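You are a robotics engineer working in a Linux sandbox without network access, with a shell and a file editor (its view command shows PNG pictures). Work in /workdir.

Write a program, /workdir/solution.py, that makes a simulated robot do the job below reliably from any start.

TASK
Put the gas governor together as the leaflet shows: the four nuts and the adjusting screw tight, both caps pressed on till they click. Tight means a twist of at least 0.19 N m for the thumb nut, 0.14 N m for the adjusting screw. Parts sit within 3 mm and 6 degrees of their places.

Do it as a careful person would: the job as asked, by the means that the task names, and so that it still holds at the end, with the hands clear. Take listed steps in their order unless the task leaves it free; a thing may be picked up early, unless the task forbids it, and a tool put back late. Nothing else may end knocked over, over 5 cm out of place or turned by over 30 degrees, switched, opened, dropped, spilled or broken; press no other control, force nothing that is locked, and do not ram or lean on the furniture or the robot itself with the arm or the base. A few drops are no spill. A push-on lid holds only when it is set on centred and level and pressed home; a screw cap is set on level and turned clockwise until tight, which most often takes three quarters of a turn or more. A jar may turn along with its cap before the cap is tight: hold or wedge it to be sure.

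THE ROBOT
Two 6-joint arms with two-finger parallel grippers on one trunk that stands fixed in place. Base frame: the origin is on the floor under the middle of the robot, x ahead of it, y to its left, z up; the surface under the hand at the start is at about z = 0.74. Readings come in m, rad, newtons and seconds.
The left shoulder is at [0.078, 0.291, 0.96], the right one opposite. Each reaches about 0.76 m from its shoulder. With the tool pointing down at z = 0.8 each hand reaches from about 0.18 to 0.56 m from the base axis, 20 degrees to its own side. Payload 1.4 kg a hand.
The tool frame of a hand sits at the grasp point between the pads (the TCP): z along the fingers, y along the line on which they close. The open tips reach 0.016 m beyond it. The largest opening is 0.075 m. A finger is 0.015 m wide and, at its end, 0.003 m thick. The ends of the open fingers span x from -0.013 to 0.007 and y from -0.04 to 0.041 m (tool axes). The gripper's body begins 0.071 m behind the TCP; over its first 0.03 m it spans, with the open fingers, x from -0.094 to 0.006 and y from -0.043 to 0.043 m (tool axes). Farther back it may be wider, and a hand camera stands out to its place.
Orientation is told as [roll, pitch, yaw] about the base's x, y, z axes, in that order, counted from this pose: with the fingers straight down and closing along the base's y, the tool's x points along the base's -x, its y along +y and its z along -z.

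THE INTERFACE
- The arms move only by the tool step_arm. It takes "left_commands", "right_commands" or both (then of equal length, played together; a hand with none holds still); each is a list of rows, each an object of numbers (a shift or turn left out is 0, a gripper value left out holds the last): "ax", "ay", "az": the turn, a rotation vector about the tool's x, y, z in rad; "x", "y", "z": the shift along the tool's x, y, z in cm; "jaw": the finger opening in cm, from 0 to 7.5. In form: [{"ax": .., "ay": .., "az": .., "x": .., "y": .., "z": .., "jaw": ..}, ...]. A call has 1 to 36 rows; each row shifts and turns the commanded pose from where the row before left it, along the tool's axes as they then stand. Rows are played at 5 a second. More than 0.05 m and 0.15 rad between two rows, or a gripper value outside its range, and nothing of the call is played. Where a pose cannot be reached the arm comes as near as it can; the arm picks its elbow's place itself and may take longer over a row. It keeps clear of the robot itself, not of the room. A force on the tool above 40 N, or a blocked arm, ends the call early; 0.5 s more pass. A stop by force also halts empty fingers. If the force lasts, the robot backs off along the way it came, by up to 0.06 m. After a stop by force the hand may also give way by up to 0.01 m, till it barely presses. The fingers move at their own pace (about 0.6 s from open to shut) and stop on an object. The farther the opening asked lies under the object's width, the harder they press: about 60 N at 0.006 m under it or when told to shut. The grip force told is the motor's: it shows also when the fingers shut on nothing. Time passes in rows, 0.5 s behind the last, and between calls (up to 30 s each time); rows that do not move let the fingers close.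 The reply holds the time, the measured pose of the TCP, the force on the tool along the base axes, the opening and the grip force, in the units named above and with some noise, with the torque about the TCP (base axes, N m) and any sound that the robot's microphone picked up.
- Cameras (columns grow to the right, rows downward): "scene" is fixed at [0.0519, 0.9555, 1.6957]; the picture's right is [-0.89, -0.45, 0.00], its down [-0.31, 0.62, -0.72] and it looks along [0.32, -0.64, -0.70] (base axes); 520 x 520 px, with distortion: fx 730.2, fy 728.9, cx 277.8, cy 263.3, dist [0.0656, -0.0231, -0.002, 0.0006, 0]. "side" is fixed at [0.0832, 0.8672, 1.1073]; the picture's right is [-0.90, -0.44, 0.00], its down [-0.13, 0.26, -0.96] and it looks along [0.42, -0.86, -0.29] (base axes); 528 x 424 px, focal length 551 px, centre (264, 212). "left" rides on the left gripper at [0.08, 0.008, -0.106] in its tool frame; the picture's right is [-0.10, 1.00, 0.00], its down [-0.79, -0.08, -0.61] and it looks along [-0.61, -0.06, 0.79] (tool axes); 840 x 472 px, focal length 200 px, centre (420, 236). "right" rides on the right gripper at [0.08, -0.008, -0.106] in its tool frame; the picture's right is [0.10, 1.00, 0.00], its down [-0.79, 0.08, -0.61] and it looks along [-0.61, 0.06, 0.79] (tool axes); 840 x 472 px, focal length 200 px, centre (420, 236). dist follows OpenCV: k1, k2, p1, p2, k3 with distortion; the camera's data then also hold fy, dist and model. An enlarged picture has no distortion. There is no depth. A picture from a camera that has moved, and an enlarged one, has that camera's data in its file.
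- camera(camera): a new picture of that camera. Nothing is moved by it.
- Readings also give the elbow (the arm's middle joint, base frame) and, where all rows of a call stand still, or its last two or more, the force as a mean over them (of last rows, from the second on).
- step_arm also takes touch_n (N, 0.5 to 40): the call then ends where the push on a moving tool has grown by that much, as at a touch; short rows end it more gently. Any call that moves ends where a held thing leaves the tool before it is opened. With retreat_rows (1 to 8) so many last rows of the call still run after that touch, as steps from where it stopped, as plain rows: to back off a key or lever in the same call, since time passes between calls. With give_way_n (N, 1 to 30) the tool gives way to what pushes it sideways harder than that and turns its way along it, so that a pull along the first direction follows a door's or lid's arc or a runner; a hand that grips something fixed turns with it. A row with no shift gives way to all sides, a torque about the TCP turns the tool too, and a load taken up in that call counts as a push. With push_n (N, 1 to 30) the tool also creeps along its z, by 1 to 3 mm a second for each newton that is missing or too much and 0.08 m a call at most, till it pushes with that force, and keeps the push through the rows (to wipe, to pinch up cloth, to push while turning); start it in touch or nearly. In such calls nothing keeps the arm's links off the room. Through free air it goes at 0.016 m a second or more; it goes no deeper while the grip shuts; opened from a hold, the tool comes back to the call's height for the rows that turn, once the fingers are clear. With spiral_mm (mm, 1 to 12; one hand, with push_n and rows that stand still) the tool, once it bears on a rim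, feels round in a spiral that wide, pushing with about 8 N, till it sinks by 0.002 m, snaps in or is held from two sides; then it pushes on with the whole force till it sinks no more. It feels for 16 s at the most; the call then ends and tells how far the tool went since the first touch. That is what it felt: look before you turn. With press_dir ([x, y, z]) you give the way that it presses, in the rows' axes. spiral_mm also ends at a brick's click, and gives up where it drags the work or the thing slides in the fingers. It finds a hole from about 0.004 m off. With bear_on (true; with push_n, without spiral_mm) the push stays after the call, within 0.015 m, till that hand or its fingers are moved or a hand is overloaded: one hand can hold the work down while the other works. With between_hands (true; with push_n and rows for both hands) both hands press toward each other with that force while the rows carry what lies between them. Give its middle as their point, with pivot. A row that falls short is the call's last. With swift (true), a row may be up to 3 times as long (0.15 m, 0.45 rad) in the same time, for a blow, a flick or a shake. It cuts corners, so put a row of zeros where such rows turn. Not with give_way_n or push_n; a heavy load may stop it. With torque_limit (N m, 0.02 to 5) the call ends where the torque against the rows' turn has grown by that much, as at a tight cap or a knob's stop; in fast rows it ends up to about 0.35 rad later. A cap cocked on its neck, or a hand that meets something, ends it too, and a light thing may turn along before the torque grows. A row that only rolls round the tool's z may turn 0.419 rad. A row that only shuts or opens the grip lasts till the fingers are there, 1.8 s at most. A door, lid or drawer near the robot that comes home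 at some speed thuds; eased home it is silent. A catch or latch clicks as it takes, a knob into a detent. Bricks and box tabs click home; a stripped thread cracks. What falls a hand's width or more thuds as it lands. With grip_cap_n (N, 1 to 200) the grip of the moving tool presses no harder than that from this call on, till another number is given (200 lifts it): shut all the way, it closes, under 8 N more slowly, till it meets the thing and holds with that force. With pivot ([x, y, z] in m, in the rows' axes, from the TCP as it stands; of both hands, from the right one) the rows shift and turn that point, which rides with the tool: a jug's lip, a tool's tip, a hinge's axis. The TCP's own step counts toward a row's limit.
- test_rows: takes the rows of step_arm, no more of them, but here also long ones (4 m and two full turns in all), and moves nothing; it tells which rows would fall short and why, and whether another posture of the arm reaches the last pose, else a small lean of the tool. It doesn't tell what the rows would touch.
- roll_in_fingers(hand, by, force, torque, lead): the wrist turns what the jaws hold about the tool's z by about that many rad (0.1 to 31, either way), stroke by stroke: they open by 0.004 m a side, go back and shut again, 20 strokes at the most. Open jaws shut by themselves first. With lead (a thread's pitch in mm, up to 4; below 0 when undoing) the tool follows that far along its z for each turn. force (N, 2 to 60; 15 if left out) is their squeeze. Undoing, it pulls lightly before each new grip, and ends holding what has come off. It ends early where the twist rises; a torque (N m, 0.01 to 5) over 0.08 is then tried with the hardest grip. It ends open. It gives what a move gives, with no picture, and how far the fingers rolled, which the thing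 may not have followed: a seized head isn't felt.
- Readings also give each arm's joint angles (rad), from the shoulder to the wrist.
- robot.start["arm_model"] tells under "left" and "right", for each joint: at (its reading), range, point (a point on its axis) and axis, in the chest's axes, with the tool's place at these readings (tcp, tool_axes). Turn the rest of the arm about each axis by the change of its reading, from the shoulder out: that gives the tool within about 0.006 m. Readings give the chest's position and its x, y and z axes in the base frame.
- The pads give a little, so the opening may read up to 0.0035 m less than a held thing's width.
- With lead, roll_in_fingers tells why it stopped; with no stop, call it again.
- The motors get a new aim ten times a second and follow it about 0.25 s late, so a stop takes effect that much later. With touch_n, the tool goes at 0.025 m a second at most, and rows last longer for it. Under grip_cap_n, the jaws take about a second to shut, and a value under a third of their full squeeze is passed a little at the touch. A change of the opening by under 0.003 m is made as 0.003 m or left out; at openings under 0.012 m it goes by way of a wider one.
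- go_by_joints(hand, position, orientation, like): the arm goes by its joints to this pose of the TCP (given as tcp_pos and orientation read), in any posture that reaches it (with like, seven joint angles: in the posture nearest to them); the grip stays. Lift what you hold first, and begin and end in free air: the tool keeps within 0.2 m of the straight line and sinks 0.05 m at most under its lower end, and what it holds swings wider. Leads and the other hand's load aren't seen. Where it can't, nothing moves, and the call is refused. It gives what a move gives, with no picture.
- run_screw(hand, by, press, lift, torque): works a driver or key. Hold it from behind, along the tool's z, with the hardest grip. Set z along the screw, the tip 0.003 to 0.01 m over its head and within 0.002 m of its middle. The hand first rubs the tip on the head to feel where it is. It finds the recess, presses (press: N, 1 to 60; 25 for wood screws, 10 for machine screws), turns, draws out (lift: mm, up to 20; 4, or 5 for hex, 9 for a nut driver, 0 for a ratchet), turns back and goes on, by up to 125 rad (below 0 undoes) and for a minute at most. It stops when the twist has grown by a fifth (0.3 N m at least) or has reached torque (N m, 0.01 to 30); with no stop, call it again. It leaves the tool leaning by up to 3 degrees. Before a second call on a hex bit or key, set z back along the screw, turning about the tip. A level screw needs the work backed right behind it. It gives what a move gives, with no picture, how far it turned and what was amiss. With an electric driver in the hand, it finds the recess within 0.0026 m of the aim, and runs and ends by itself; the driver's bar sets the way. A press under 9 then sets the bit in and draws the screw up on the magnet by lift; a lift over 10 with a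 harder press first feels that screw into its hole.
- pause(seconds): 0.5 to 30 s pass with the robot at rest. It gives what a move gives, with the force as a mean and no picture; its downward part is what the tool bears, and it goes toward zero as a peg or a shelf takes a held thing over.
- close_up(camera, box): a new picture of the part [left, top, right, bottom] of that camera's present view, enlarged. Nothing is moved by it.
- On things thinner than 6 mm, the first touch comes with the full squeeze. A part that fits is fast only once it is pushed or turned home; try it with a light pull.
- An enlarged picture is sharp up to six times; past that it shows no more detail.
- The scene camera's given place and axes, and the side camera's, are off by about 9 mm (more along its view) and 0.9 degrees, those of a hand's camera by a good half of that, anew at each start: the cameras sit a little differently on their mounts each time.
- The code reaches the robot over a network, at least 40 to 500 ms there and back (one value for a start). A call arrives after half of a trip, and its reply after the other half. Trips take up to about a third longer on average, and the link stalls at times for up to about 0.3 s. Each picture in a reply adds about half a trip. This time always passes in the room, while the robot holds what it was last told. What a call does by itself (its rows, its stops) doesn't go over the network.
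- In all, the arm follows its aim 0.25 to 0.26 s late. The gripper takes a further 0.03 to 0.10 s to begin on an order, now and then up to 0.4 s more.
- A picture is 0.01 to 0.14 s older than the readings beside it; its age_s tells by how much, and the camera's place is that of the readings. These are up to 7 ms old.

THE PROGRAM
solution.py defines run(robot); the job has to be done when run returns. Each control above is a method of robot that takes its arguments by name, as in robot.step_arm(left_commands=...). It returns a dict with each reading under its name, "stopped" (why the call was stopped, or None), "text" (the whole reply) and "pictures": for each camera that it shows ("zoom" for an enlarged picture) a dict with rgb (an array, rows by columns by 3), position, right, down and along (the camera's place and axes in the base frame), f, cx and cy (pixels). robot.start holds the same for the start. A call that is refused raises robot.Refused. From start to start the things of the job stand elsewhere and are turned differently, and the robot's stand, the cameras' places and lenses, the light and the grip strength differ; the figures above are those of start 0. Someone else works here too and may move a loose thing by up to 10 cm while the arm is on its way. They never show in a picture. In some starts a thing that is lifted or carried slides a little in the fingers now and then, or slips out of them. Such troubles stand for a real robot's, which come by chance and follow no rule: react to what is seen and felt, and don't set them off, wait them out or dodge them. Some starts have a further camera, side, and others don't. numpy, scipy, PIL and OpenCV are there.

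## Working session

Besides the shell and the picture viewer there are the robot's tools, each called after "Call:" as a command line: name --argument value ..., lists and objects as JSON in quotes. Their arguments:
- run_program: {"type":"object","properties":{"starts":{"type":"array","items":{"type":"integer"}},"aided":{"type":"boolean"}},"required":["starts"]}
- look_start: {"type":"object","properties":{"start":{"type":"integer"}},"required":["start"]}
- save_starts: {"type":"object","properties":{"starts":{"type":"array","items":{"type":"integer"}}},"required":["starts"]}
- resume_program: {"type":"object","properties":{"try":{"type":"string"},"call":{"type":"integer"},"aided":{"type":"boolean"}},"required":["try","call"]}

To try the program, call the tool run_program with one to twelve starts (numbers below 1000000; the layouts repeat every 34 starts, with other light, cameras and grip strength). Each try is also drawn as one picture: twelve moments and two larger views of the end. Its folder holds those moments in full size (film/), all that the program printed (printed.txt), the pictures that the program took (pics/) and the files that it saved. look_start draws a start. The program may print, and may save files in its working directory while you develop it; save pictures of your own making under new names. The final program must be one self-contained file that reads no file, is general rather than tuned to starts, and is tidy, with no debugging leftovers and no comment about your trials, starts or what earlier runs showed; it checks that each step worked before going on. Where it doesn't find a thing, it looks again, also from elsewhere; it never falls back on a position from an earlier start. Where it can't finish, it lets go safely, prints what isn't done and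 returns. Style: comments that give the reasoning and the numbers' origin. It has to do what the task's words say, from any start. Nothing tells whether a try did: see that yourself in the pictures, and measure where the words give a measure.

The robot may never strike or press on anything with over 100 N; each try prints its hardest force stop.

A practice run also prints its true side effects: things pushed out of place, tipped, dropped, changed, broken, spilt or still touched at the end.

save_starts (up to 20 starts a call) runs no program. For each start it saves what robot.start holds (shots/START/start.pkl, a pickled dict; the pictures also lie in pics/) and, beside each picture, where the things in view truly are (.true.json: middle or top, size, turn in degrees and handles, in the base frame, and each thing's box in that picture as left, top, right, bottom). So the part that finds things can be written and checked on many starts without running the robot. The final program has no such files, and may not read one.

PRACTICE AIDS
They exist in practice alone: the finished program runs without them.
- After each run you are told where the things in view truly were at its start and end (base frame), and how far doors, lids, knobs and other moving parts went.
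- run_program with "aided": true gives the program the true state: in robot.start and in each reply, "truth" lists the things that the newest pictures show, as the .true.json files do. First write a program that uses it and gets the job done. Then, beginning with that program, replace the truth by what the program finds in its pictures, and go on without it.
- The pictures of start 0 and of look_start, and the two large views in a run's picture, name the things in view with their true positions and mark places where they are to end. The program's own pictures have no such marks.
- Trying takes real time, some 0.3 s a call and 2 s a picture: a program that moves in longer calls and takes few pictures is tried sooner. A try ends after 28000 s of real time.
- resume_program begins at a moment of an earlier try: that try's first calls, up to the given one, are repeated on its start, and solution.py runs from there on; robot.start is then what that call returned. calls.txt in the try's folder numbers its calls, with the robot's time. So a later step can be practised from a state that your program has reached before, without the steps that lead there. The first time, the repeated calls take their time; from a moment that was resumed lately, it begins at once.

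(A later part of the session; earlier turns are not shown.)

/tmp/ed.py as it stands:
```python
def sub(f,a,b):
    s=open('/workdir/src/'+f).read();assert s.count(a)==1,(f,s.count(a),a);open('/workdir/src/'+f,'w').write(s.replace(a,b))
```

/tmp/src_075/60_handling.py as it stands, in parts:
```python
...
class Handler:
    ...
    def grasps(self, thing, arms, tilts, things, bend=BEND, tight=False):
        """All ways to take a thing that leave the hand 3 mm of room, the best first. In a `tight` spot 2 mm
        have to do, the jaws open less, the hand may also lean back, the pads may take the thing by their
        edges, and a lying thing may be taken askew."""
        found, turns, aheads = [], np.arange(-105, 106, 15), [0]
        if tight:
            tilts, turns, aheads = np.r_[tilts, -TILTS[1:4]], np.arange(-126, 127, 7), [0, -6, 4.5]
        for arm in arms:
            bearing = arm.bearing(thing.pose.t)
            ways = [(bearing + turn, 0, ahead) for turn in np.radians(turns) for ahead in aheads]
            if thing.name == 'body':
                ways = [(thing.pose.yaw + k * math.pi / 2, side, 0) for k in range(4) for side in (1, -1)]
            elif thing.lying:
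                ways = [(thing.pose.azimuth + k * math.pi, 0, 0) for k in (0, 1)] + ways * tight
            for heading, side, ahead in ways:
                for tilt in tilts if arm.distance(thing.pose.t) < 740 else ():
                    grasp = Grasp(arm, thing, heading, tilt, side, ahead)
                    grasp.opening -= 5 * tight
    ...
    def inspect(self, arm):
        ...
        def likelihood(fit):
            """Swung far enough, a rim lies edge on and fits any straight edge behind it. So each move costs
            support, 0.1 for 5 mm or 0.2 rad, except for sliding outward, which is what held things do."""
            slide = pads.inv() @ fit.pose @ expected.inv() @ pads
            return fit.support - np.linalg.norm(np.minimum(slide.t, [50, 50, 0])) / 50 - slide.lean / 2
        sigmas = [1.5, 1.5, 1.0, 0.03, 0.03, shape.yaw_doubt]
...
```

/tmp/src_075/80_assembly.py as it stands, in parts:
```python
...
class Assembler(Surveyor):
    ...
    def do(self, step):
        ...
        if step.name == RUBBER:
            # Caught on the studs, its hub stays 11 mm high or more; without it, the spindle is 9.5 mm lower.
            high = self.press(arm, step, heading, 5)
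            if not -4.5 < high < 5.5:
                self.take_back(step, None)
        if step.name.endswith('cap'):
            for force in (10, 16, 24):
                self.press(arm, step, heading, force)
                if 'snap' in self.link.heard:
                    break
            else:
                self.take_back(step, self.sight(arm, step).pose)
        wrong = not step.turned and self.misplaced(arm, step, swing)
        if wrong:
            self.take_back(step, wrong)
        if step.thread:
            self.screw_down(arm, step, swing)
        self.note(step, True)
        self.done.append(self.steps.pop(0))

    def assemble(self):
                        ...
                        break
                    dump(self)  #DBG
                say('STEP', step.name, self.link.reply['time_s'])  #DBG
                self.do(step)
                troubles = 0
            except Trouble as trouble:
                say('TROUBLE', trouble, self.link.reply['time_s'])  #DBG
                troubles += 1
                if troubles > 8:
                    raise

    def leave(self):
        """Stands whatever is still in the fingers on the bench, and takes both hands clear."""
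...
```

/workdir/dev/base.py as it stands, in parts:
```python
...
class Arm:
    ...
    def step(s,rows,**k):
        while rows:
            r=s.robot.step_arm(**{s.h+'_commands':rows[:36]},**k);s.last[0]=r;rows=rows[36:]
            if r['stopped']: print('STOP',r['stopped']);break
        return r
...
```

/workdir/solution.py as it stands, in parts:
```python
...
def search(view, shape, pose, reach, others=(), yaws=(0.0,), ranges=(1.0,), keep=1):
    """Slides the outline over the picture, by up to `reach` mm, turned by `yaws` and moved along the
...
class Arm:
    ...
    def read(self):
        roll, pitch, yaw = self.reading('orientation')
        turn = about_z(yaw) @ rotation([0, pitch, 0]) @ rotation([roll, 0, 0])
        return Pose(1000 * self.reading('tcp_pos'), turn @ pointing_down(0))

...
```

View /tmp/m1.png

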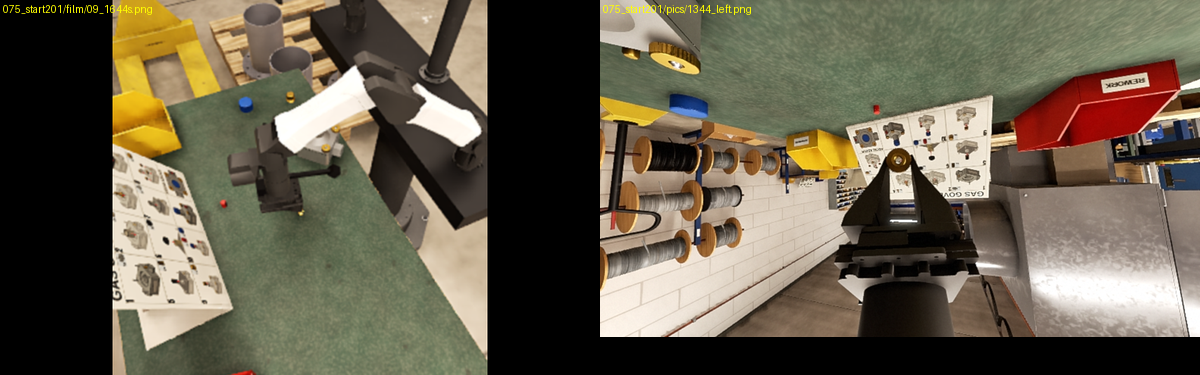

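```bash
cd /workdir && python3 dev/build.py && python3 - <<'E'
import ast,re,collections
src=open('solution.py').read();T=ast.parse(src)
print(len(src.split('\n')),'lines; longest',max(map(len,src.split('\n'))))
names=collections.Counter(re.findall(r'[A-Za-z_]\w*',src))
for n in ast.walk(T):
    if isinstance(n,(ast.FunctionDef,ast.ClassDef)) and names[n.name]<2: print('unused def',n.name)
    if isinstance(n,ast.FunctionDef):
        st={x.id for x in ast.walk(n) if isinstance(x,ast.Name) and isinstance(x.ctx,ast.Store)}|{a.arg for a in n.args.args}
        ld={x.id for x in ast.walk(n) if isinstance(x,ast.Name) and isinstance(x.ctx,ast.Load)}
        u=st-ld-{'_','self','cls'}
        if u: print('unused in',n.name,u)
for n in T.body:
    if isinstance(n,ast.Assign):
        for x in ast.walk(n.targets[0]):
            if isinstance(x,ast.Name) and names[x.id]<2: print('unused const',x.id)
import builtins
defined={x.id for x in ast.walk(T) if isinstance(x,ast.Name) and isinstance(x.ctx,ast.Store)}|{x.name for x in ast.walk(T) if isinstance(x,(ast.FunctionDef,ast.ClassDef))}|{a.arg for x in ast.walk(T) if isinstance(x,ast.arguments) for a in x.args+x.kwonlyargs+[y for y in (x.vararg,x.kwarg) if y]}|{(a.asname or a.name) for x in ast.walk(T) if isinstance(x,(ast.Import,ast.ImportFrom)) for a in x.names}|{x.name for x in ast.walk(T) if isinstance(x,ast.ExceptHandler)}|set(dir(builtins))
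print('undefined',{x.id for x in ast.walk(T) if isinstance(x,ast.Name)}-defined)
print([l for l in src.split('\n') if re.search(r'DBG|truth|open\(|\btrials?\b|\bstart \d|\bruns?\b.*show|layout',l)])
E
sed -n 1,186p src/20_shapes.py
```

```text
2230 lines; longest 120
unused def __matmul__
undefined set()
['            trial = turned.moved((middle - view.camera.t) * (factor - 1))', '            pixels, normals = view.edge_pixels(trial, points[::stride], directions[::stride])', '            found.append((score[v, u] / len(cells), trial.moved(shift)))']

# ---------------------------------------------------------------- shapes
# All sizes were measured in enlarged pictures of the parts. A part's frame has its origin in the
# middle of its foot and z up its axis, the way it stands on the bench and sits in the governor.

SKIN = 0.2  # solids are shrunk by this much, so that an edge is not hidden by its own faces


class Shape:
    """Edges that show in pictures, and the solid that hides what lies behind it."""

    def __init__(self, radius, height, symmetry=0.0):
        self.radius, self.height, self.symmetry = radius, height, symmetry  # symmetry 0: round
        self.edges, self.walls, self.solids = [], [], []
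        self.beneath = []  # further edges, which show only from below
        self.posts = []  # upright cylinders (x, y, radius, top) that together wrap it

    @property
    def size(self):
        """Radius of the ball round its middle that holds it."""
        return math.hypot(self.radius, self.height / 2)

    @property
    def yaw_doubt(self):
        return 0.1 if self.symmetry else 1e-4

    def yaws(self, turn, step=0.05, lean=0.0):
        """The turns about the vertical that are worth trying, up to `turn` either way."""
        return np.arange(-turn, turn + step / 2, step) if self.symmetry or math.sin(lean) > 0.7 else [0.0]

    def doubts(self, pose, shift, lean):
        """Sigmas along its own axes when it is at rest: its height is known better than its place, and
        it turns only about the vertical."""
        up = abs(pose.R[2])
        return np.r_[shift * (1 - 0.6 * up), lean + 0.15 * up[:2], self.yaw_doubt]

    def leaning(self, lean):
        """Its pose with its axis leaning toward +x, its middle over the origin and its lowest point at z = 0."""
        lowest = min(0, *(z * math.cos(lean) - r * math.sin(lean) for _, _, r, z in self.posts))
        return Pose([-self.height / 2 * math.sin(lean), 0, -lowest], rotation([0, lean, 0]))

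    def line(self, a, b, spacing=3.0):
        a, b = np.array(a, float), np.array(b, float)
        n = max(2, round(np.linalg.norm(b - a) / spacing))
        along = 0.06 + 0.88 * (np.arange(n) + 0.5) / n
        self.edges.append(np.c_[a + along[:, None] * (b - a), np.tile(unit(b - a), (n, 1))])
        return self

    def polygon(self, corners, z, spacing=3.0):
        for a, b in zip(corners, np.roll(corners, -1, 0)):
            self.line([*a, z], [*b, z], spacing)
        return self

    def ring(self, r, z, at=(0, 0)):
        n = int(np.clip(4 * r, 12, 56))
        a = (np.arange(n) + 0.5) * 2 * np.pi / n
        c, s = np.cos(a), np.sin(a)
        self.edges.append(np.c_[at[0] + r * c, at[1] + r * s, np.full(n, z), -s, c, 0 * a])
        return self

    def turned(self, profile, bore=0.0, at=(0, 0), no_edge=()):
        """A round solid from its (radius, height) corners, bottom to top, with a bore through it."""
        radii, heights = np.array(profile, float).T
        for i, (r, z) in enumerate(profile):
            self.posts.append((*at, r, z))
            if i not in no_edge:
                self.ring(r, z, at)
            if i and r == radii[i - 1] and z - heights[i - 1] > 3:
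                self.walls.append((*at, r, heights[i - 1], z))
        if bore and 'bore' not in no_edge:
            self.ring(bore, heights[-1], at)
        steps = heights + 1e-4 * np.arange(len(heights))

        def solid(x, y, z):
            r = np.hypot(x - at[0], y - at[1])
            return (r < np.interp(z + SKIN, steps, radii, 0, 0) - SKIN) & (r > (bore + SKIN if bore else -1))
        self.solids.append(solid)
        return self

    def underside(self, *rings):
        """Rings (radius, height) that tell when a part is upside down."""
        self.beneath = [Shape(r, z).ring(r, z).edges[0] for r, z in rings]
        return self

    def plate(self, half, thickness, hole=0.0, hollow=lambda r, z: False):
        """A square with 6 mm cut off its corners, and holes for the studs."""
        cut = half - 6
        corners = [(half, cut), (cut, half), (-cut, half), (-half, cut),
                   (-half, -cut), (-cut, -half), (cut, -half), (half, -cut)]
        self.polygon(corners, thickness)
        self.posts += [(x * k, y * k, half - 39 * k + 1, thickness) for x, y in STUDS for k in (0.5, 1)]
        self.posts.append((0, 0, half, thickness))
        if thickness > 3:
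            self.polygon(corners, 0, 8.0)
        if thickness > 20:
            for corner in corners:
                self.line([*corner, 0], [*corner, thickness], 6.0)
        for stud in STUDS if hole else []:
            self.ring(hole, thickness, stud)
        self.solids.append(lambda x, y, z: (np.maximum(abs(x), abs(y)) < half - SKIN)
                           & (abs(x) + abs(y) < half + cut - SKIN) & (z > 0) & (z < thickness - SKIN)
                           & np.logical_not(hollow(np.hypot(x, y), z)))
        return self

    def plus(self, other, offset):
        """This shape with another one fixed to it."""
        dx, dy, dz = offset
        both = Shape(self.radius, max(self.height, dz + other.height), self.symmetry)
        both.edges = self.edges + [e + [dx, dy, dz, 0, 0, 0] for e in other.edges]
        both.walls = self.walls + [(x + dx, y + dy, r, a + dz, b + dz) for x, y, r, a, b in other.walls]
        both.posts = self.posts + [(x + dx, y + dy, r, top + dz) for x, y, r, top in other.posts]
        both.solids = self.solids + [lambda x, y, z: other.contains(np.stack([x - dx, y - dy, z - dz], -1))]
        return both

    def squashed(self, along, factor):
        """This shape, made narrower in one direction."""
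        narrow = np.eye(3) + (factor - 1) * np.outer(along, along)
        thin = Shape(self.radius, self.height, self.symmetry)
        thin.edges = [np.c_[e[:, :3] @ narrow, unit(e[:, 3:] @ narrow)] for e in self.edges]
        thin.solids = [lambda x, y, z: self.contains(np.stack([x, y, z], -1) @ np.linalg.inv(narrow))]
        return thin

    def contains(self, points):
        near = ((np.hypot(points[..., 0], points[..., 1]) < self.radius + 1)
                & (points[..., 2] > -1) & (points[..., 2] < self.height + 1))
        inside = np.zeros(near.shape, bool)
        x, y, z = points[near].T
        inside[near] = np.any([solid(x, y, z) for solid in self.solids], 0)
        return inside

    @cached_property
    def filling(self):
        """Points all through the solid."""
        grid = np.mgrid[-self.radius:self.radius:20j, -self.radius:self.radius:20j, 0.5:self.height - 0.5:16j]
        points = grid.reshape(3, -1).T
        return points[self.contains(points)]

    def blocks(self):
        """Points whose convex hull wraps it."""
        return [np.vstack(self.edges)[:, :3]]

    def outline(self, eye):
        """Points and directions of all edges, with the cylinders' flanks as seen from `eye`."""
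        flanks = Shape(0, 0)
        for x, y, r, z0, z1 in self.walls:
            dx, dy = eye[0] - x, eye[1] - y
            half = math.acos(min(1.0, r / (math.hypot(dx, dy) + 1e-9)))
            for a in math.atan2(dy, dx) + np.array([half, -half]):
                foot = x + r * math.cos(a), y + r * math.sin(a)
                flanks.line([*foot, z0], [*foot, z1], 2.2)
        rows = np.vstack(self.edges + flanks.edges + (self.beneath if eye[2] < 0 else []))
        return rows[:, :3], rows[:, 3:]


STUDS = [(39.0, 39.0), (-39.0, 39.0), (-39.0, -39.0), (39.0, -39.0)]
STUD_TOP = 70.0
NIPPLE = (64.0, 0.0)  # the test point, on the port along the body's +x
NIPPLE_TOP = 54.0


def body_shape():
    body = Shape(78, STUD_TOP, 2 * math.pi)
    body.plate(50, 46, hollow=lambda r, z: ((r < 33) & (z > 38 - SKIN)) | ((r < 19 + SKIN) & (z > 12)))
    recess = [(33 * math.cos(a), 33 * math.sin(a)) for a in np.arange(16) * math.pi / 8]
    body.polygon(recess, 46, 4.0).polygon(recess, 38, 4.0).ring(18.9, 38)
    for stud in STUDS:
        body.turned([(3, 46), (3, 68), (1.7, STUD_TOP)], at=stud, no_edge=(0, 1))
    hexagon = [(21 * math.cos(a), 20 + 21 * math.sin(a)) for a in np.arange(6) * math.pi / 3]
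    for side in (1, -1):
        body.posts.append((56 * side, 0, 27, 38))
        for a, b in zip(hexagon, np.roll(hexagon, 1, 0)):
            body.line([50 * side, *a], [73.9 * side, *a], 4.0).line([73.9 * side, *a], [73.9 * side, *b], 4.0)
    body.solids.append(lambda x, y, z: (abs(x) > 49) & (abs(x) < 73.9 - SKIN) & (abs(z - 20) < 18.2 - SKIN)
                       & (0.866 * abs(y) + 0.5 * abs(z - 20) < 18.2 - SKIN))
    return body.turned([(6.5, 38), (6.5, 42), (3.9, 42), (3.9, 52.5), (2.9, NIPPLE_TOP)], at=NIPPLE,
                       no_edge=(0, 1, 2, 3))


SHAPES = {
    'body': body_shape(),
    'filter ring': Shape(18.4, 33).turned([(18.4, 1.4), (18.4, 31.5), (18.05, 33)], bore=15.35,
                                          no_edge=(1, 'bore')).ring(14.05, 32.1),
    'valve spindle': Shape(13.5, 44).turned([(11.6, 0), (13.45, 1.9), (13.45, 5.8), (6.2, 5.8), (6.2, 33.8),
                                             (3.95, 33.8), (3.95, 41.4), (2.5, 44)]),
    'diaphragm': Shape(66, 19.5, math.pi / 2).plate(49.5, 2, hole=3.6).turned(
        [(13.4, 2), (13.4, 14), (7.9, 14), (7.9, 17.8), (6.45, 19.5)]),
```

```bash
cd /workdir && grep -l -i "crack" runs/0*/log.txt | head; python3 - <<'E'
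exec(open('/tmp/ed.py').read())
sub('60_handling.py','''np.linalg.norm(np.minimum(slide.t, [50, 50, 0])) / 50''','''math.hypot(*slide.t[:2], min(slide.t[2], 0)) / 50''')
sub('80_assembly.py','''                if troubles > 8:
                    raise
''','''                if troubles > 8:
                    raise
                print(f'Trying again, as {trouble}.')
''')
sub('80_assembly.py','''            if tight:
                return True
        return False
''','''            if tight:
                print(f'The {step.name} is tight at {twists[-1]:.2f} N m.')
                return True
        return False
''')
sub('80_assembly.py','''                if 'snap' in self.link.heard:
                    break
''','''                if 'snap' in self.link.heard:
                    print(f'The {step.name} has clicked.')
                    break
''')
E
python3 dev/build.py && python3 -c "
import ast;s=open('solution.py').read();ast.parse(s);print(max(map(len,s.split('\n'))),'DBG' in s)"; diff -r src /tmp/src_075; md5sum solution.py; cp solution.py /tmp/solution_076.py; cp -r src /tmp/src_076; ls -d runs/*_start* | sed 's/.*start//' | sort -n | uniq | tr '\n' ' '; ls shots | sort -n | tr '\n' ' '
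```

```text
120 False
diff -r src/60_handling.py /tmp/src_075/60_handling.py
298c298
<             return fit.support - math.hypot(*slide.t[:2], min(slide.t[2], 0)) / 50 - slide.lean / 2
---
>             return fit.support - np.linalg.norm(np.minimum(slide.t, [50, 50, 0])) / 50 - slide.lean / 2
diff -r src/80_assembly.py /tmp/src_075/80_assembly.py
400d399
<                 print(f'The {step.name} is tight at {twists[-1]:.2f} N m.')
452d450
<                     print(f'The {step.name} has clicked.')
496d493
<                 print(f'Trying again, as {trouble}.')
5f97332b46a8f5a02fbc3cd0511b942e  solution.py
0 1 2 3 4 5 6 7 8 9 10 11 12 13 14 15 16 17 18 19 20 21 22 23 24 25 26 27 28 29 30 31 34 43 44 46 47 48 50 51 60 68 70 71 72 74 77 80 82 83 84 85 86 87 102 103 104 106 107 108 109 110 111 112 113 114 115 116 117 118 119 120 121 136 137 139 140 141 142 143 144 145 146 148 149 150 152 153 170 171 172 173 174 175 176 177 178 179 180 181 182 183 184 185 186 187 188 189 190 191 192 193 194 195 196 197 198 199 200 201 204 205 206 207 208 209 210 211 212 213 214 0 1 2 3 4 5 6 7 8 9 10 11 12 13 14 15 16 17 18 19 24 26 30 198 
```

Call:
run_program --starts '[32,33,215,216,217,218,219,220,221,222,223,224]'

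```text
start 32: the program ran to its end; ended at 2608 s after 1669 calls; force stops 0; side effects: none; picture: runs/076_start32/film.png
truly, at the start (base frame, m): governor body middle [0.508, 0.072, 0.775], turned -2.0 degrees; filter ring middle [0.411, -0.055, 0.756], turned 93.0 degrees; valve spindle middle [0.619, -0.021, 0.762], turned -75.0 degrees; diaphragm middle [0.495, 0.237, 0.75], turned 3.0 degrees; spring middle [0.614, 0.317, 0.759], turned -156.0 degrees; spring button middle [0.321, 0.244, 0.747], turned 82.0 degrees; governor cover middle [0.546, -0.164, 0.775], turned 91.0 degrees; thumb nut middle [0.332, -0.116, 0.746], turned -135.0 degrees; thumb nut middle [0.37, 0.059, 0.746], turned 51.0 degrees; thumb nut middle [0.322, 0.013, 0.746], turned 6.0 degrees; thumb nut middle [0.569, -0.036, 0.746], turned -87.0 degrees; adjusting screw middle [0.331, -0.238, 0.752], turned 67.0 degrees; dust cap middle [0.537, -0.309, 0.753], turned -90.0 degrees; test point cap middle [0.61, 0.408, 0.749], turned 140.0 degrees; swirl disc middle [0.495, 0.72, 0.791], turned -90.0 degrees; swirl disc rest middle [0.495, 0.72, 0.745], turned -90.0 degrees
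truly, at the end (base frame, m): governor body middle [0.412, 0.38, 0.775], turned 10.0 degrees; filter ring middle [0.412, 0.379, 0.768], turned -107.0 degrees; valve spindle middle [0.413, 0.379, 0.774], turned 9.0 degrees; diaphragm middle [0.413, 0.38, 0.796], turned 10.0 degrees; spring middle [0.412, 0.38, 0.819], turned -151.0 degrees; spring button middle [0.413, 0.38, 0.84], turned 104.0 degrees; governor cover middle [0.413, 0.381, 0.823], turned -170.0 degrees; thumb nut middle [0.367, 0.411, 0.8], turned 99.0 degrees; thumb nut middle [0.381, 0.335, 0.8], turned -32.0 degrees; thumb nut middle [0.444, 0.425, 0.8], turned 77.0 degrees; thumb nut middle [0.458, 0.349, 0.8], turned -96.0 degrees; adjusting screw middle [0.413, 0.381, 0.861], turned 165.0 degrees; dust cap middle [0.413, 0.381, 0.864], turned 93.0 degrees; test point cap middle [0.475, 0.391, 0.792], turned 109.0 degrees; swirl disc middle [0.495, 0.72, 0.791], turned -90.0 degrees; swirl disc rest middle [0.495, 0.72, 0.745], turned -90.0 degrees
Trying again, as the cover is not where it was.
Trying again, as the cover has moved.
Trying again, as the cover is not in the fingers.
The thumb nut is tight at 0.35 N m.
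The thumb nut is tight at 0.35 N m.
The thumb nut is tight at 0.35 N m.
The thumb nut is tight at 0.39 N m.
The adjusting screw is tight at 0.39 N m.
The test point cap has clicked.
The dust cap has clicked.
The governor is put together.

start 33: the program ran to its end; ended at 1906 s after 1437 calls; force stops 0; side effects: none; picture: runs/076_start33/film.png
truly, at the start (base frame, m): governor body middle [0.516, 0.075, 0.775], turned -85.0 degrees; filter ring middle [0.486, -0.048, 0.756], turned -110.0 degrees; valve spindle middle [0.343, 0.108, 0.762], turned 78.0 degrees; diaphragm middle [0.599, 0.361, 0.75], turned -170.0 degrees; spring middle [0.651, 0.259, 0.759], turned 153.0 degrees; spring button middle [0.67, 0.065, 0.747], turned 153.0 degrees; governor cover middle [0.61, -0.119, 0.775], turned -6.0 degrees; thumb nut middle [0.491, -0.261, 0.746], turned -77.0 degrees; thumb nut middle [0.415, -0.069, 0.746], turned 152.0 degrees; thumb nut middle [0.42, -0.219, 0.746], turned 140.0 degrees; thumb nut middle [0.574, -0.26, 0.746], turned 80.0 degrees; adjusting screw middle [0.62, 0.089, 0.752], turned 179.0 degrees; dust cap middle [0.342, -0.164, 0.753], turned 162.0 degrees; test point cap middle [0.312, 0.377, 0.749], turned 90.0 degrees
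truly, at the end (base frame, m): governor body middle [0.336, -0.02, 0.775], turned 46.0 degrees; filter ring middle [0.335, -0.02, 0.768], turned 16.0 degrees; valve spindle middle [0.335, -0.02, 0.774], turned 64.0 degrees; diaphragm middle [0.336, -0.021, 0.796], turned 137.0 degrees; spring middle [0.336, -0.021, 0.819], turned 108.0 degrees; spring button middle [0.336, -0.02, 0.84], turned 110.0 degrees; governor cover middle [0.336, -0.021, 0.823], turned 46.0 degrees; thumb nut middle [0.281, -0.021, 0.8], turned 22.0 degrees; thumb nut middle [0.337, -0.075, 0.8], turned 141.0 degrees; thumb nut middle [0.335, 0.035, 0.8], turned -178.0 degrees; thumb nut middle [0.391, -0.019, 0.8], turned -60.0 degrees; adjusting screw middle [0.336, -0.021, 0.861], turned 151.0 degrees; dust cap middle [0.336, -0.021, 0.864], turned -179.0 degrees; test point cap middle [0.38, 0.026, 0.792], turned 120.0 degrees; swirl disc middle [0.495, 0.67, 0.791], turned -90.0 degrees; swirl disc rest middle [0.495, 0.67, 0.745], turned -90.0 degrees
Trying again, as the diaphragm is not where it was.
The thumb nut is tight at 0.42 N m.
The thumb nut is tight at 0.36 N m.
The thumb nut is tight at 0.34 N m.
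The thumb nut is tight at 0.31 N m.
The adjusting screw is tight at 0.34 N m.
The test point cap has clicked.
The dust cap has clicked.
The governor is put together.

start 215: the program ran to its end; ended at 2463 s after 1636 calls; force stops 6, the hardest at 44 N; side effects: none; picture: runs/076_start215/film.png
truly, at the start (base frame, m): governor body middle [0.538, -0.13, 0.775], turned 159.0 degrees; filter ring middle [0.341, 0.322, 0.756], turned -119.0 degrees; valve spindle middle [0.309, 0.128, 0.762], turned 11.0 degrees; diaphragm middle [0.534, 0.193, 0.75], turned 155.0 degrees; spring middle [0.393, 0.161, 0.759], turned -136.0 degrees; spring button middle [0.42, 0.069, 0.747], turned 36.0 degrees; governor cover middle [0.361, -0.198, 0.775], turned -144.0 degrees; thumb nut middle [0.347, 0.004, 0.746], turned 104.0 degrees; thumb nut middle [0.571, -0.437, 0.746], turned -6.0 degrees; thumb nut middle [0.46, -0.384, 0.746], turned 62.0 degrees; thumb nut middle [0.44, -0.315, 0.746], turned -176.0 degrees; adjusting screw middle [0.633, -0.289, 0.752], turned -157.0 degrees; dust cap middle [0.57, 0.031, 0.753], turned 174.0 degrees; test point cap middle [0.434, -0.013, 0.749], turned 123.0 degrees; swirl disc middle [0.495, 0.62, 0.791], turned -90.0 degrees; swirl disc rest middle [0.495, 0.62, 0.745], turned -90.0 degrees
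truly, at the end (base frame, m): governor body middle [0.344, -0.013, 0.775], turned 90.0 degrees; filter ring middle [0.344, -0.012, 0.768], turned 173.0 degrees; valve spindle middle [0.344, -0.013, 0.774], turned -6.0 degrees; diaphragm middle [0.344, -0.012, 0.796], turned -90.0 degrees; spring middle [0.344, -0.012, 0.819], turned -166.0 degrees; spring button middle [0.344, -0.012, 0.84], turned 2.0 degrees; governor cover middle [0.344, -0.013, 0.823], turned -90.0 degrees; thumb nut middle [0.304, -0.051, 0.8], turned -112.0 degrees; thumb nut middle [0.383, 0.026, 0.8], turned 117.0 degrees; thumb nut middle [0.382, -0.052, 0.8], turned 10.0 degrees; thumb nut middle [0.305, 0.027, 0.8], turned -92.0 degrees; adjusting screw middle [0.344, -0.013, 0.861], turned -113.0 degrees; dust cap middle [0.344, -0.013, 0.864], turned 152.0 degrees; test point cap middle [0.344, 0.051, 0.793], turned 176.0 degrees; swirl disc middle [0.495, 0.62, 0.791], turned -90.0 degrees; swirl disc rest middle [0.495, 0.62, 0.745], turned -90.0 degrees
Trying again, as the filter ring is not where it was.
The thumb nut is tight at 0.38 N m.
The thumb nut is tight at 0.36 N m.
The thumb nut is tight at 0.37 N m.
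The thumb nut is tight at 0.42 N m.
The adjusting screw is tight at 0.30 N m.
Trying again, as the right arm was stopped on its way.
Trying again, as the test point cap or something near it stopped the fingers.
Trying again, as the right arm was stopped on its way.
Trying again, as the right arm was stopped on its way.
Trying again, as the test point cap or something near it stopped the fingers.
Trying again, as the test point cap or something near it stopped the fingers.
The test point cap has clicked.
The dust cap has clicked.
The governor is put together.

start 216: the program ran to its end; ended at 1877 s after 1500 calls; force stops 0; side effects: none; picture: runs/076_start216/film.png
truly, at the start (base frame, m): governor body middle [0.656, 0.026, 0.775], turned -71.0 degrees; filter ring middle [0.474, 0.124, 0.756], turned 72.0 degrees; valve spindle middle [0.577, 0.228, 0.762], turned -171.0 degrees; diaphragm middle [0.341, 0.329, 0.75], turned -129.0 degrees; spring middle [0.338, 0.103, 0.759], turned -164.0 degrees; spring button middle [0.515, 0.297, 0.747], turned -172.0 degrees; governor cover middle [0.405, -0.046, 0.775], turned 111.0 degrees; thumb nut middle [0.45, 0.265, 0.746], turned -46.0 degrees; thumb nut middle [0.303, 0.037, 0.746], turned -55.0 degrees; thumb nut middle [0.484, -0.14, 0.746], turned -119.0 degrees; thumb nut middle [0.575, -0.071, 0.746], turned -49.0 degrees; adjusting screw middle [0.663, -0.168, 0.752], turned -19.0 degrees; dust cap middle [0.598, -0.145, 0.753], turned 148.0 degrees; test point cap middle [0.223, 0.21, 0.749], turned -58.0 degrees
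truly, at the end (base frame, m): governor body middle [0.369, -0.003, 0.775], turned -6.0 degrees; filter ring middle [0.369, -0.002, 0.768], turned 35.0 degrees; valve spindle middle [0.369, -0.003, 0.774], turned 137.0 degrees; diaphragm middle [0.368, -0.002, 0.796], turned -96.0 degrees; spring middle [0.368, -0.002, 0.819], turned 157.0 degrees; spring button middle [0.369, -0.002, 0.84], turned -171.0 degrees; governor cover middle [0.369, -0.002, 0.823], turned 83.0 degrees; thumb nut middle [0.326, -0.037, 0.8], turned 163.0 degrees; thumb nut middle [0.412, 0.032, 0.8], turned -11.0 degrees; thumb nut middle [0.334, 0.04, 0.8], turned -58.0 degrees; thumb nut middle [0.403, -0.046, 0.8], turned -143.0 degrees; adjusting screw middle [0.369, -0.002, 0.861], turned 14.0 degrees; dust cap middle [0.368, -0.002, 0.865], turned 176.0 degrees; test point cap middle [0.432, -0.01, 0.792], turned -128.0 degrees; swirl disc middle [0.053, 0.506, 0.791], turned -45.0 degrees; parts bin middle [0.41, 0.608, 0.8], turned -49.0 degrees
The thumb nut is tight at 0.34 N m.
The thumb nut is tight at 0.33 N m.
The thumb nut is tight at 0.33 N m.
The thumb nut is tight at 0.34 N m.
The adjusting screw is tight at 0.40 N m.
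The test point cap has clicked.
The dust cap has clicked.
The governor is put together.

start 217: the program ran to its end; ended at 2096 s after 1254 calls; force stops 0; side effects: none; picture: runs/076_start217/film.png
truly, at the start (base frame, m): governor body middle [0.478, 0.166, 0.775], turned -88.0 degrees; filter ring middle [0.519, 0.513, 0.756], turned -24.0 degrees; valve spindle middle [0.37, 0.118, 0.762], turned 70.0 degrees; diaphragm middle [0.511, 0.353, 0.75], turned 106.0 degrees; spring middle [0.376, 0.396, 0.759], turned -82.0 degrees; spring button middle [0.283, 0.371, 0.747], turned 105.0 degrees; governor cover middle [0.543, -0.047, 0.775], turned 146.0 degrees; thumb nut middle [0.353, -0.008, 0.746], turned 119.0 degrees; thumb nut middle [0.292, 0.29, 0.746], turned 25.0 degrees; thumb nut middle [0.287, -0.157, 0.746], turned -101.0 degrees; thumb nut middle [0.266, 0.026, 0.746], turned -104.0 degrees; adjusting screw middle [0.623, 0.154, 0.752], turned -80.0 degrees; dust cap middle [0.552, -0.171, 0.753], turned 116.0 degrees; test point cap middle [0.425, 0.295, 0.749], turned 168.0 degrees
truly, at the end (base frame, m): governor body middle [0.429, 0.2, 0.775], turned -21.0 degrees; filter ring middle [0.429, 0.2, 0.768], turned 38.0 degrees; valve spindle middle [0.429, 0.2, 0.774], turned 82.0 degrees; diaphragm middle [0.429, 0.2, 0.796], turned 69.0 degrees; spring middle [0.429, 0.2, 0.819], turned -122.0 degrees; spring button middle [0.429, 0.2, 0.84], turned 39.0 degrees; governor cover middle [0.428, 0.2, 0.823], turned 159.0 degrees; thumb nut middle [0.407, 0.25, 0.8], turned -153.0 degrees; thumb nut middle [0.48, 0.222, 0.8], turned 18.0 degrees; thumb nut middle [0.451, 0.149, 0.8], turned 115.0 degrees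; thumb nut middle [0.379, 0.178, 0.8], turned 159.0 degrees; adjusting screw middle [0.428, 0.2, 0.861], turned -100.0 degrees; dust cap middle [0.428, 0.2, 0.864], turned 71.0 degrees; test point cap middle [0.489, 0.177, 0.792], turned 102.0 degrees
The thumb nut is tight at 0.37 N m.
The thumb nut is tight at 0.37 N m.
The thumb nut is tight at 0.34 N m.
The thumb nut is tight at 0.37 N m.
The adjusting screw is tight at 0.37 N m.
The test point cap has clicked.
The dust cap has clicked.
The governor is put together.

start 218: the program ran to its end; ended at 2342 s after 1535 calls; force stops 0; side effects: none; picture: runs/076_start218/film.png
truly, at the start (base frame, m): governor body middle [0.602, 0.126, 0.775], turned -39.0 degrees; filter ring middle [0.383, 0.338, 0.756], turned -31.0 degrees; valve spindle middle [0.499, 0.297, 0.762], turned 8.0 degrees; diaphragm middle [0.42, -0.057, 0.75], turned 17.0 degrees; spring middle [0.438, 0.185, 0.759], turned -165.0 degrees; spring button middle [0.532, -0.018, 0.747], turned -67.0 degrees; governor cover middle [0.575, -0.167, 0.775], turned -67.0 degrees; thumb nut middle [0.718, -0.31, 0.746], turned 104.0 degrees; thumb nut middle [0.442, 0.038, 0.746], turned 16.0 degrees; thumb nut middle [0.443, -0.292, 0.746], turned 98.0 degrees; thumb nut middle [0.661, -0.057, 0.746], turned 104.0 degrees; adjusting screw middle [0.382, -0.248, 0.752], turned -111.0 degrees; dust cap middle [0.555, -0.333, 0.753], turned -40.0 degrees; test point cap middle [0.341, 0.098, 0.749], turned 78.0 degrees; swirl disc middle [0.545, 0.62, 0.791], turned -90.0 degrees; swirl disc rest middle [0.545, 0.62, 0.745], turned -90.0 degrees
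truly, at the end (base frame, m): governor body middle [0.394, 0.457, 0.775], turned 25.0 degrees; filter ring middle [0.394, 0.456, 0.768], turned -16.0 degrees; valve spindle middle [0.394, 0.457, 0.774], turned 60.0 degrees; diaphragm middle [0.394, 0.457, 0.796], turned -155.0 degrees; spring middle [0.393, 0.457, 0.819], turned -125.0 degrees; spring button middle [0.394, 0.457, 0.84], turned 13.0 degrees; governor cover middle [0.393, 0.457, 0.823], turned 25.0 degrees; thumb nut middle [0.446, 0.438, 0.8], turned 152.0 degrees; thumb nut middle [0.413, 0.509, 0.8], turned 93.0 degrees; thumb nut middle [0.342, 0.476, 0.8], turned -92.0 degrees; thumb nut middle [0.375, 0.405, 0.8], turned 60.0 degrees; adjusting screw middle [0.393, 0.457, 0.861], turned -8.0 degrees; dust cap middle [0.393, 0.457, 0.865], turned 75.0 degrees; test point cap middle [0.452, 0.484, 0.792], turned 139.0 degrees; swirl disc middle [0.545, 0.62, 0.791], turned -90.0 degrees; swirl disc rest middle [0.545, 0.62, 0.745], turned -90.0 degrees
Trying again, as the thumb nut is not where it was.
The thumb nut is tight at 0.33 N m.
The thumb nut is tight at 0.33 N m.
The thumb nut is tight at 0.34 N m.
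The thumb nut is tight at 0.31 N m.
The adjusting screw is tight at 0.31 N m.
The test point cap has clicked.
The dust cap has clicked.
The governor is put together.

start 219: the program ran to its end; ended at 2002 s after 1451 calls; force stops 0; side effects: none; picture: runs/076_start219/film.png
truly, at the start (base frame, m): governor body middle [0.541, -0.294, 0.775], turned 48.0 degrees; filter ring middle [0.252, 0.094, 0.756], turned -121.0 degrees; valve spindle middle [0.266, 0.232, 0.762], turned 8.0 degrees; diaphragm middle [0.482, 0.195, 0.75], turned 25.0 degrees; spring middle [0.41, 0.306, 0.759], turned 60.0 degrees; spring button middle [0.612, 0.275, 0.747], turned -156.0 degrees; governor cover middle [0.482, -0.018, 0.775], turned -71.0 degrees; thumb nut middle [0.353, 0.04, 0.746], turned -68.0 degrees; thumb nut middle [0.416, -0.175, 0.746], turned -74.0 degrees; thumb nut middle [0.384, -0.293, 0.746], turned -77.0 degrees; thumb nut middle [0.271, -0.072, 0.746], turned 47.0 degrees; adjusting screw middle [0.43, -0.121, 0.752], turned -139.0 degrees; dust cap middle [0.592, -0.075, 0.753], turned -7.0 degrees; test point cap middle [0.567, 0.355, 0.749], turned 83.0 degrees; swirl disc middle [0.445, 0.67, 0.791], turned -90.0 degrees; swirl disc rest middle [0.445, 0.67, 0.745], turned -90.0 degrees
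truly, at the end (base frame, m): governor body middle [0.364, -0.01, 0.775], turned 88.0 degrees; valve spindle middle [0.364, -0.011, 0.774], turned -27.0 degrees; diaphragm middle [0.364, -0.011, 0.796], turned 89.0 degrees; spring middle [0.363, -0.011, 0.819], turned 5.0 degrees; spring button middle [0.364, -0.011, 0.84], turned 154.0 degrees; governor cover middle [0.364, -0.01, 0.823], turned -1.0 degrees; thumb nut middle [0.323, -0.048, 0.8], turned -107.0 degrees; thumb nut middle [0.404, 0.027, 0.8], turned 82.0 degrees; thumb nut middle [0.401, -0.051, 0.8], turned -143.0 degrees; thumb nut middle [0.326, 0.03, 0.8], turned 21.0 degrees; adjusting screw middle [0.364, -0.01, 0.861], turned -122.0 degrees; dust cap middle [0.363, -0.01, 0.865], turned 29.0 degrees; test point cap middle [0.366, 0.054, 0.792], turned 102.0 degrees; swirl disc middle [0.445, 0.67, 0.791], turned -90.0 degrees; swirl disc rest middle [0.445, 0.67, 0.745], turned -90.0 degrees
The thumb nut is tight at 0.32 N m.
The thumb nut is tight at 0.32 N m.
The thumb nut is tight at 0.34 N m.
The thumb nut is tight at 0.34 N m.
The adjusting screw is tight at 0.31 N m.
Trying again, as the test point cap is not where it was.
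The test point cap has clicked.
The dust cap has clicked.
The governor is put together.

start 220: the program ran to its end; ended at 2663 s after 1646 calls; force stops 0; side effects: none; picture: runs/076_start220/film.png
truly, at the start (base frame, m): governor body middle [0.575, -0.03, 0.775], turned 170.0 degrees; filter ring middle [0.553, 0.184, 0.756], turned -93.0 degrees; valve spindle middle [0.441, 0.169, 0.762], turned 67.0 degrees; diaphragm middle [0.378, 0.008, 0.75], turned -94.0 degrees; spring middle [0.653, 0.077, 0.759], turned -59.0 degrees; spring button middle [0.585, 0.083, 0.747], turned 172.0 degrees; governor cover middle [0.536, -0.213, 0.775], turned 96.0 degrees; thumb nut middle [0.323, -0.197, 0.746], turned -53.0 degrees; thumb nut middle [0.397, -0.144, 0.746], turned -145.0 degrees; thumb nut middle [0.409, -0.089, 0.746], turned -137.0 degrees; thumb nut middle [0.337, -0.147, 0.746], turned -154.0 degrees; adjusting screw middle [0.617, -0.298, 0.752], turned -89.0 degrees; dust cap middle [0.448, -0.38, 0.753], turned -30.0 degrees; test point cap middle [0.525, 0.136, 0.749], turned -160.0 degrees; swirl disc middle [0.495, 0.62, 0.791], turned -90.0 degrees; swirl disc rest middle [0.495, 0.62, 0.745], turned -90.0 degrees
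truly, at the end (base frame, m): governor body middle [0.446, -0.249, 0.775], turned 6.0 degrees; filter ring middle [0.446, -0.248, 0.768], turned -169.0 degrees; valve spindle middle [0.445, -0.248, 0.774], turned -6.0 degrees; diaphragm middle [0.445, -0.248, 0.796], turned -84.0 degrees; spring middle [0.445, -0.249, 0.819], turned -126.0 degrees; governor cover middle [0.446, -0.249, 0.823], turned 96.0 degrees; thumb nut middle [0.481, -0.206, 0.8], turned -87.0 degrees; thumb nut middle [0.403, -0.214, 0.8], turned -101.0 degrees; thumb nut middle [0.488, -0.284, 0.8], turned 117.0 degrees; thumb nut middle [0.411, -0.291, 0.8], turned 52.0 degrees; adjusting screw middle [0.446, -0.249, 0.861], turned -108.0 degrees; dust cap middle [0.446, -0.249, 0.865], turned -8.0 degrees; test point cap middle [0.509, -0.242, 0.792], turned 137.0 degrees; swirl disc middle [0.495, 0.62, 0.791], turned -90.0 degrees; swirl disc rest middle [0.495, 0.62, 0.745], turned -90.0 degrees; ignition electrode middle [0.543, 0.72, 0.795], turned 0.0 degrees
Trying again, as the body is not in the fingers.
The thumb nut is tight at 0.34 N m.
The thumb nut is tight at 0.34 N m.
The thumb nut is tight at 0.33 N m.
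Trying again, as the thumb nut is not in the fingers.
The thumb nut is tight at 0.43 N m.
The adjusting screw is tight at 0.26 N m.
The test point cap has clicked.
The dust cap has clicked.
The governor is put together.

start 221: the program ran to its end; ended at 2039 s after 1560 calls; force stops 0; side effects: none; picture: runs/076_start221/film.png
truly, at the start (base frame, m): governor body middle [0.533, 0.063, 0.775], turned -85.0 degrees; filter ring middle [0.555, -0.126, 0.756], turned 29.0 degrees; valve spindle middle [0.578, 0.345, 0.762], turned -180.0 degrees; diaphragm middle [0.324, 0.138, 0.75], turned -65.0 degrees; spring middle [0.576, 0.201, 0.759], turned -127.0 degrees; spring button middle [0.429, -0.001, 0.747], turned -71.0 degrees; governor cover middle [0.499, -0.305, 0.775], turned -3.0 degrees; thumb nut middle [0.592, -0.336, 0.746], turned 178.0 degrees; thumb nut middle [0.261, -0.004, 0.746], turned 177.0 degrees; thumb nut middle [0.441, -0.103, 0.746], turned -54.0 degrees; thumb nut middle [0.432, -0.171, 0.746], turned 122.0 degrees; adjusting screw middle [0.361, -0.12, 0.752], turned -151.0 degrees; dust cap middle [0.312, -0.227, 0.753], turned 56.0 degrees; test point cap middle [0.345, 0.254, 0.749], turned -61.0 degrees; swirl disc middle [0.445, 0.67, 0.791], turned -90.0 degrees; swirl disc rest middle [0.445, 0.67, 0.745], turned -90.0 degrees
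truly, at the end (base frame, m): governor body middle [0.346, -0.003, 0.775], turned -2.0 degrees; filter ring middle [0.346, -0.003, 0.768], turned 42.0 degrees; valve spindle middle [0.346, -0.003, 0.774], turned 124.0 degrees; diaphragm middle [0.346, -0.003, 0.796], turned -1.0 degrees; spring middle [0.346, -0.002, 0.819], turned 179.0 degrees; spring button middle [0.346, -0.002, 0.84], turned 27.0 degrees; governor cover middle [0.347, -0.003, 0.823], turned 88.0 degrees; thumb nut middle [0.384, -0.043, 0.8], turned 120.0 degrees; thumb nut middle [0.386, 0.035, 0.8], turned 168.0 degrees; thumb nut middle [0.306, -0.041, 0.8], turned -64.0 degrees; thumb nut middle [0.308, 0.037, 0.8], turned -175.0 degrees; adjusting screw middle [0.347, -0.003, 0.861], turned -119.0 degrees; dust cap middle [0.347, -0.003, 0.864], turned 90.0 degrees; test point cap middle [0.41, -0.005, 0.792], turned 144.0 degrees; swirl disc middle [0.445, 0.67, 0.791], turned -90.0 degrees; ignition electrode middle [0.493, 0.77, 0.795], turned 0.0 degrees
The thumb nut is tight at 0.34 N m.
The thumb nut is tight at 0.33 N m.
The thumb nut is tight at 0.31 N m.
The thumb nut is tight at 0.36 N m.
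The adjusting screw is tight at 0.28 N m.
The test point cap has clicked.
The dust cap has clicked.
The governor is put together.

start 222: the program ran to its end; ended at 2213 s after 1508 calls; force stops 0; side effects: none; picture: runs/076_start222/film.png
truly, at the start (base frame, m): governor body middle [0.513, 0.154, 0.775], turned -91.0 degrees; filter ring middle [0.409, 0.045, 0.756], turned 26.0 degrees; valve spindle middle [0.305, 0.518, 0.762], turned 162.0 degrees; diaphragm middle [0.535, 0.431, 0.75], turned 174.0 degrees; spring middle [0.384, 0.22, 0.759], turned 121.0 degrees; spring button middle [0.511, 0.297, 0.747], turned 149.0 degrees; governor cover middle [0.317, 0.351, 0.775], turned 144.0 degrees; thumb nut middle [0.27, -0.031, 0.746], turned -161.0 degrees; thumb nut middle [0.545, -0.029, 0.746], turned 113.0 degrees; thumb nut middle [0.613, 0.118, 0.746], turned 72.0 degrees; thumb nut middle [0.416, -0.042, 0.746], turned 147.0 degrees; adjusting screw middle [0.394, -0.131, 0.752], turned -76.0 degrees; dust cap middle [0.506, -0.207, 0.753], turned 87.0 degrees; test point cap middle [0.377, 0.468, 0.749], turned 122.0 degrees
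truly, at the end (base frame, m): governor body middle [0.315, 0.058, 0.775], turned -92.0 degrees; filter ring middle [0.314, 0.058, 0.768], turned 15.0 degrees; valve spindle middle [0.315, 0.058, 0.774], turned 73.0 degrees; diaphragm middle [0.315, 0.058, 0.796], turned -92.0 degrees; spring middle [0.315, 0.058, 0.819], turned 88.0 degrees; spring button middle [0.315, 0.058, 0.84], turned 103.0 degrees; governor cover middle [0.315, 0.058, 0.823], turned 89.0 degrees; thumb nut middle [0.355, 0.096, 0.8], turned -153.0 degrees; thumb nut middle [0.275, 0.02, 0.8], turned -87.0 degrees; thumb nut middle [0.277, 0.098, 0.8], turned -160.0 degrees; adjusting screw middle [0.315, 0.058, 0.861], turned -3.0 degrees; dust cap middle [0.316, 0.058, 0.865], turned -116.0 degrees; test point cap middle [0.313, -0.006, 0.792], turned 3.0 degrees
The thumb nut is tight at 0.32 N m.
The thumb nut is tight at 0.41 N m.
Trying again, as the thumb nut is not in the fingers.
The thumb nut is tight at 0.35 N m.
The thumb nut is tight at 0.37 N m.
Trying again, as the adjusting screw is not in the fingers.
The adjusting screw is tight at 0.35 N m.
The test point cap has clicked.
The dust cap has clicked.
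The governor is put together.

start 223: the program ran to its end; ended at 1768 s after 1347 calls; force stops 0; side effects: none; picture: runs/076_start223/film.png
truly, at the start (base frame, m): governor body middle [0.498, -0.071, 0.775], turned 92.0 degrees; filter ring middle [0.41, 0.135, 0.756], turned 173.0 degrees; valve spindle middle [0.582, -0.14, 0.762], turned 102.0 degrees; diaphragm middle [0.409, 0.302, 0.75], turned -11.0 degrees; spring middle [0.51, 0.121, 0.759], turned -91.0 degrees; spring button middle [0.631, 0.212, 0.747], turned -115.0 degrees; governor cover middle [0.335, -0.287, 0.775], turned -81.0 degrees; thumb nut middle [0.556, -0.253, 0.746], turned 144.0 degrees; thumb nut middle [0.346, 0.014, 0.746], turned -176.0 degrees; thumb nut middle [0.643, -0.348, 0.746], turned -92.0 degrees; thumb nut middle [0.518, -0.201, 0.746], turned -99.0 degrees; adjusting screw middle [0.405, -0.144, 0.752], turned -10.0 degrees; dust cap middle [0.546, -0.375, 0.753], turned 133.0 degrees; test point cap middle [0.542, 0.18, 0.749], turned -87.0 degrees; swirl disc middle [0.495, 0.62, 0.791], turned -90.0 degrees; swirl disc rest middle [0.495, 0.62, 0.745], turned -90.0 degrees
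truly, at the end (base frame, m): governor body middle [0.358, -0.008, 0.775], turned 90.0 degrees; filter ring middle [0.357, -0.008, 0.768], turned 150.0 degrees; valve spindle middle [0.358, -0.008, 0.774], turned 132.0 degrees; diaphragm middle [0.358, -0.008, 0.796], turned -1.0 degrees; spring middle [0.358, -0.008, 0.819], turned -11.0 degrees; spring button middle [0.358, -0.008, 0.84], turned -153.0 degrees; governor cover middle [0.357, -0.008, 0.823], turned 0.0 degrees; thumb nut middle [0.319, -0.047, 0.8], turned -129.0 degrees; thumb nut middle [0.319, 0.031, 0.8], turned -108.0 degrees; thumb nut middle [0.397, 0.031, 0.8], turned -69.0 degrees; thumb nut middle [0.397, -0.047, 0.8], turned 107.0 degrees; adjusting screw middle [0.357, -0.008, 0.861], turned 13.0 degrees; dust cap middle [0.357, -0.008, 0.864], turned 84.0 degrees; test point cap middle [0.358, 0.056, 0.792], turned 107.0 degrees; swirl disc middle [0.495, 0.62, 0.791], turned -90.0 degrees; swirl disc rest middle [0.495, 0.62, 0.745], turned -90.0 degrees
The thumb nut is tight at 0.35 N m.
The thumb nut is tight at 0.49 N m.
The thumb nut is tight at 0.34 N m.
The thumb nut is tight at 0.39 N m.
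The adjusting screw is tight at 0.33 N m.
The test point cap has clicked.
The dust cap has clicked.
The governor is put together.

start 224: the program ran to its end; ended at 1999 s after 1443 calls; force stops 0; side effects: none; picture: runs/076_start224/film.png
truly, at the start (base frame, m): governor body middle [0.595, 0.141, 0.775], turned -85.0 degrees; filter ring middle [0.466, 0.394, 0.756], turned 134.0 degrees; valve spindle middle [0.708, 0.087, 0.762], turned 127.0 degrees; diaphragm middle [0.4, 0.182, 0.75], turned -147.0 degrees; spring middle [0.63, 0.26, 0.759], turned 54.0 degrees; spring button middle [0.7, 0.319, 0.747], turned -37.0 degrees; governor cover middle [0.498, -0.026, 0.775], turned -89.0 degrees; thumb nut middle [0.471, 0.312, 0.746], turned -175.0 degrees; thumb nut middle [0.355, 0.053, 0.746], turned 82.0 degrees; thumb nut middle [0.381, -0.103, 0.746], turned -55.0 degrees; thumb nut middle [0.371, -0.052, 0.746], turned 172.0 degrees; adjusting screw middle [0.485, -0.119, 0.752], turned 52.0 degrees; dust cap middle [0.567, -0.19, 0.753], turned 138.0 degrees; test point cap middle [0.526, 0.246, 0.749], turned 94.0 degrees
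truly, at the end (base frame, m): governor body middle [0.398, 0.483, 0.775], turned 28.0 degrees; filter ring middle [0.397, 0.483, 0.768], turned 146.0 degrees; valve spindle middle [0.397, 0.483, 0.774], turned 171.0 degrees; diaphragm middle [0.398, 0.483, 0.796], turned -62.0 degrees; spring middle [0.398, 0.484, 0.819], turned 81.0 degrees; spring button middle [0.397, 0.484, 0.84], turned -15.0 degrees; governor cover middle [0.398, 0.483, 0.823], turned -62.0 degrees; thumb nut middle [0.381, 0.43, 0.8], turned 78.0 degrees; thumb nut middle [0.414, 0.536, 0.8], turned 165.0 degrees; thumb nut middle [0.45, 0.467, 0.8], turned -164.0 degrees; thumb nut middle [0.345, 0.499, 0.8], turned 10.0 degrees; adjusting screw middle [0.398, 0.483, 0.861], turned -143.0 degrees; dust cap middle [0.398, 0.483, 0.864], turned -119.0 degrees; test point cap middle [0.454, 0.513, 0.792], turned 80.0 degrees
The thumb nut is tight at 0.31 N m.
The thumb nut is tight at 0.40 N m.
The thumb nut is tight at 0.31 N m.
The thumb nut is tight at 0.40 N m.
The adjusting screw is tight at 0.26 N m.
The test point cap has clicked.
The dust cap has clicked.
The governor is put together.
```

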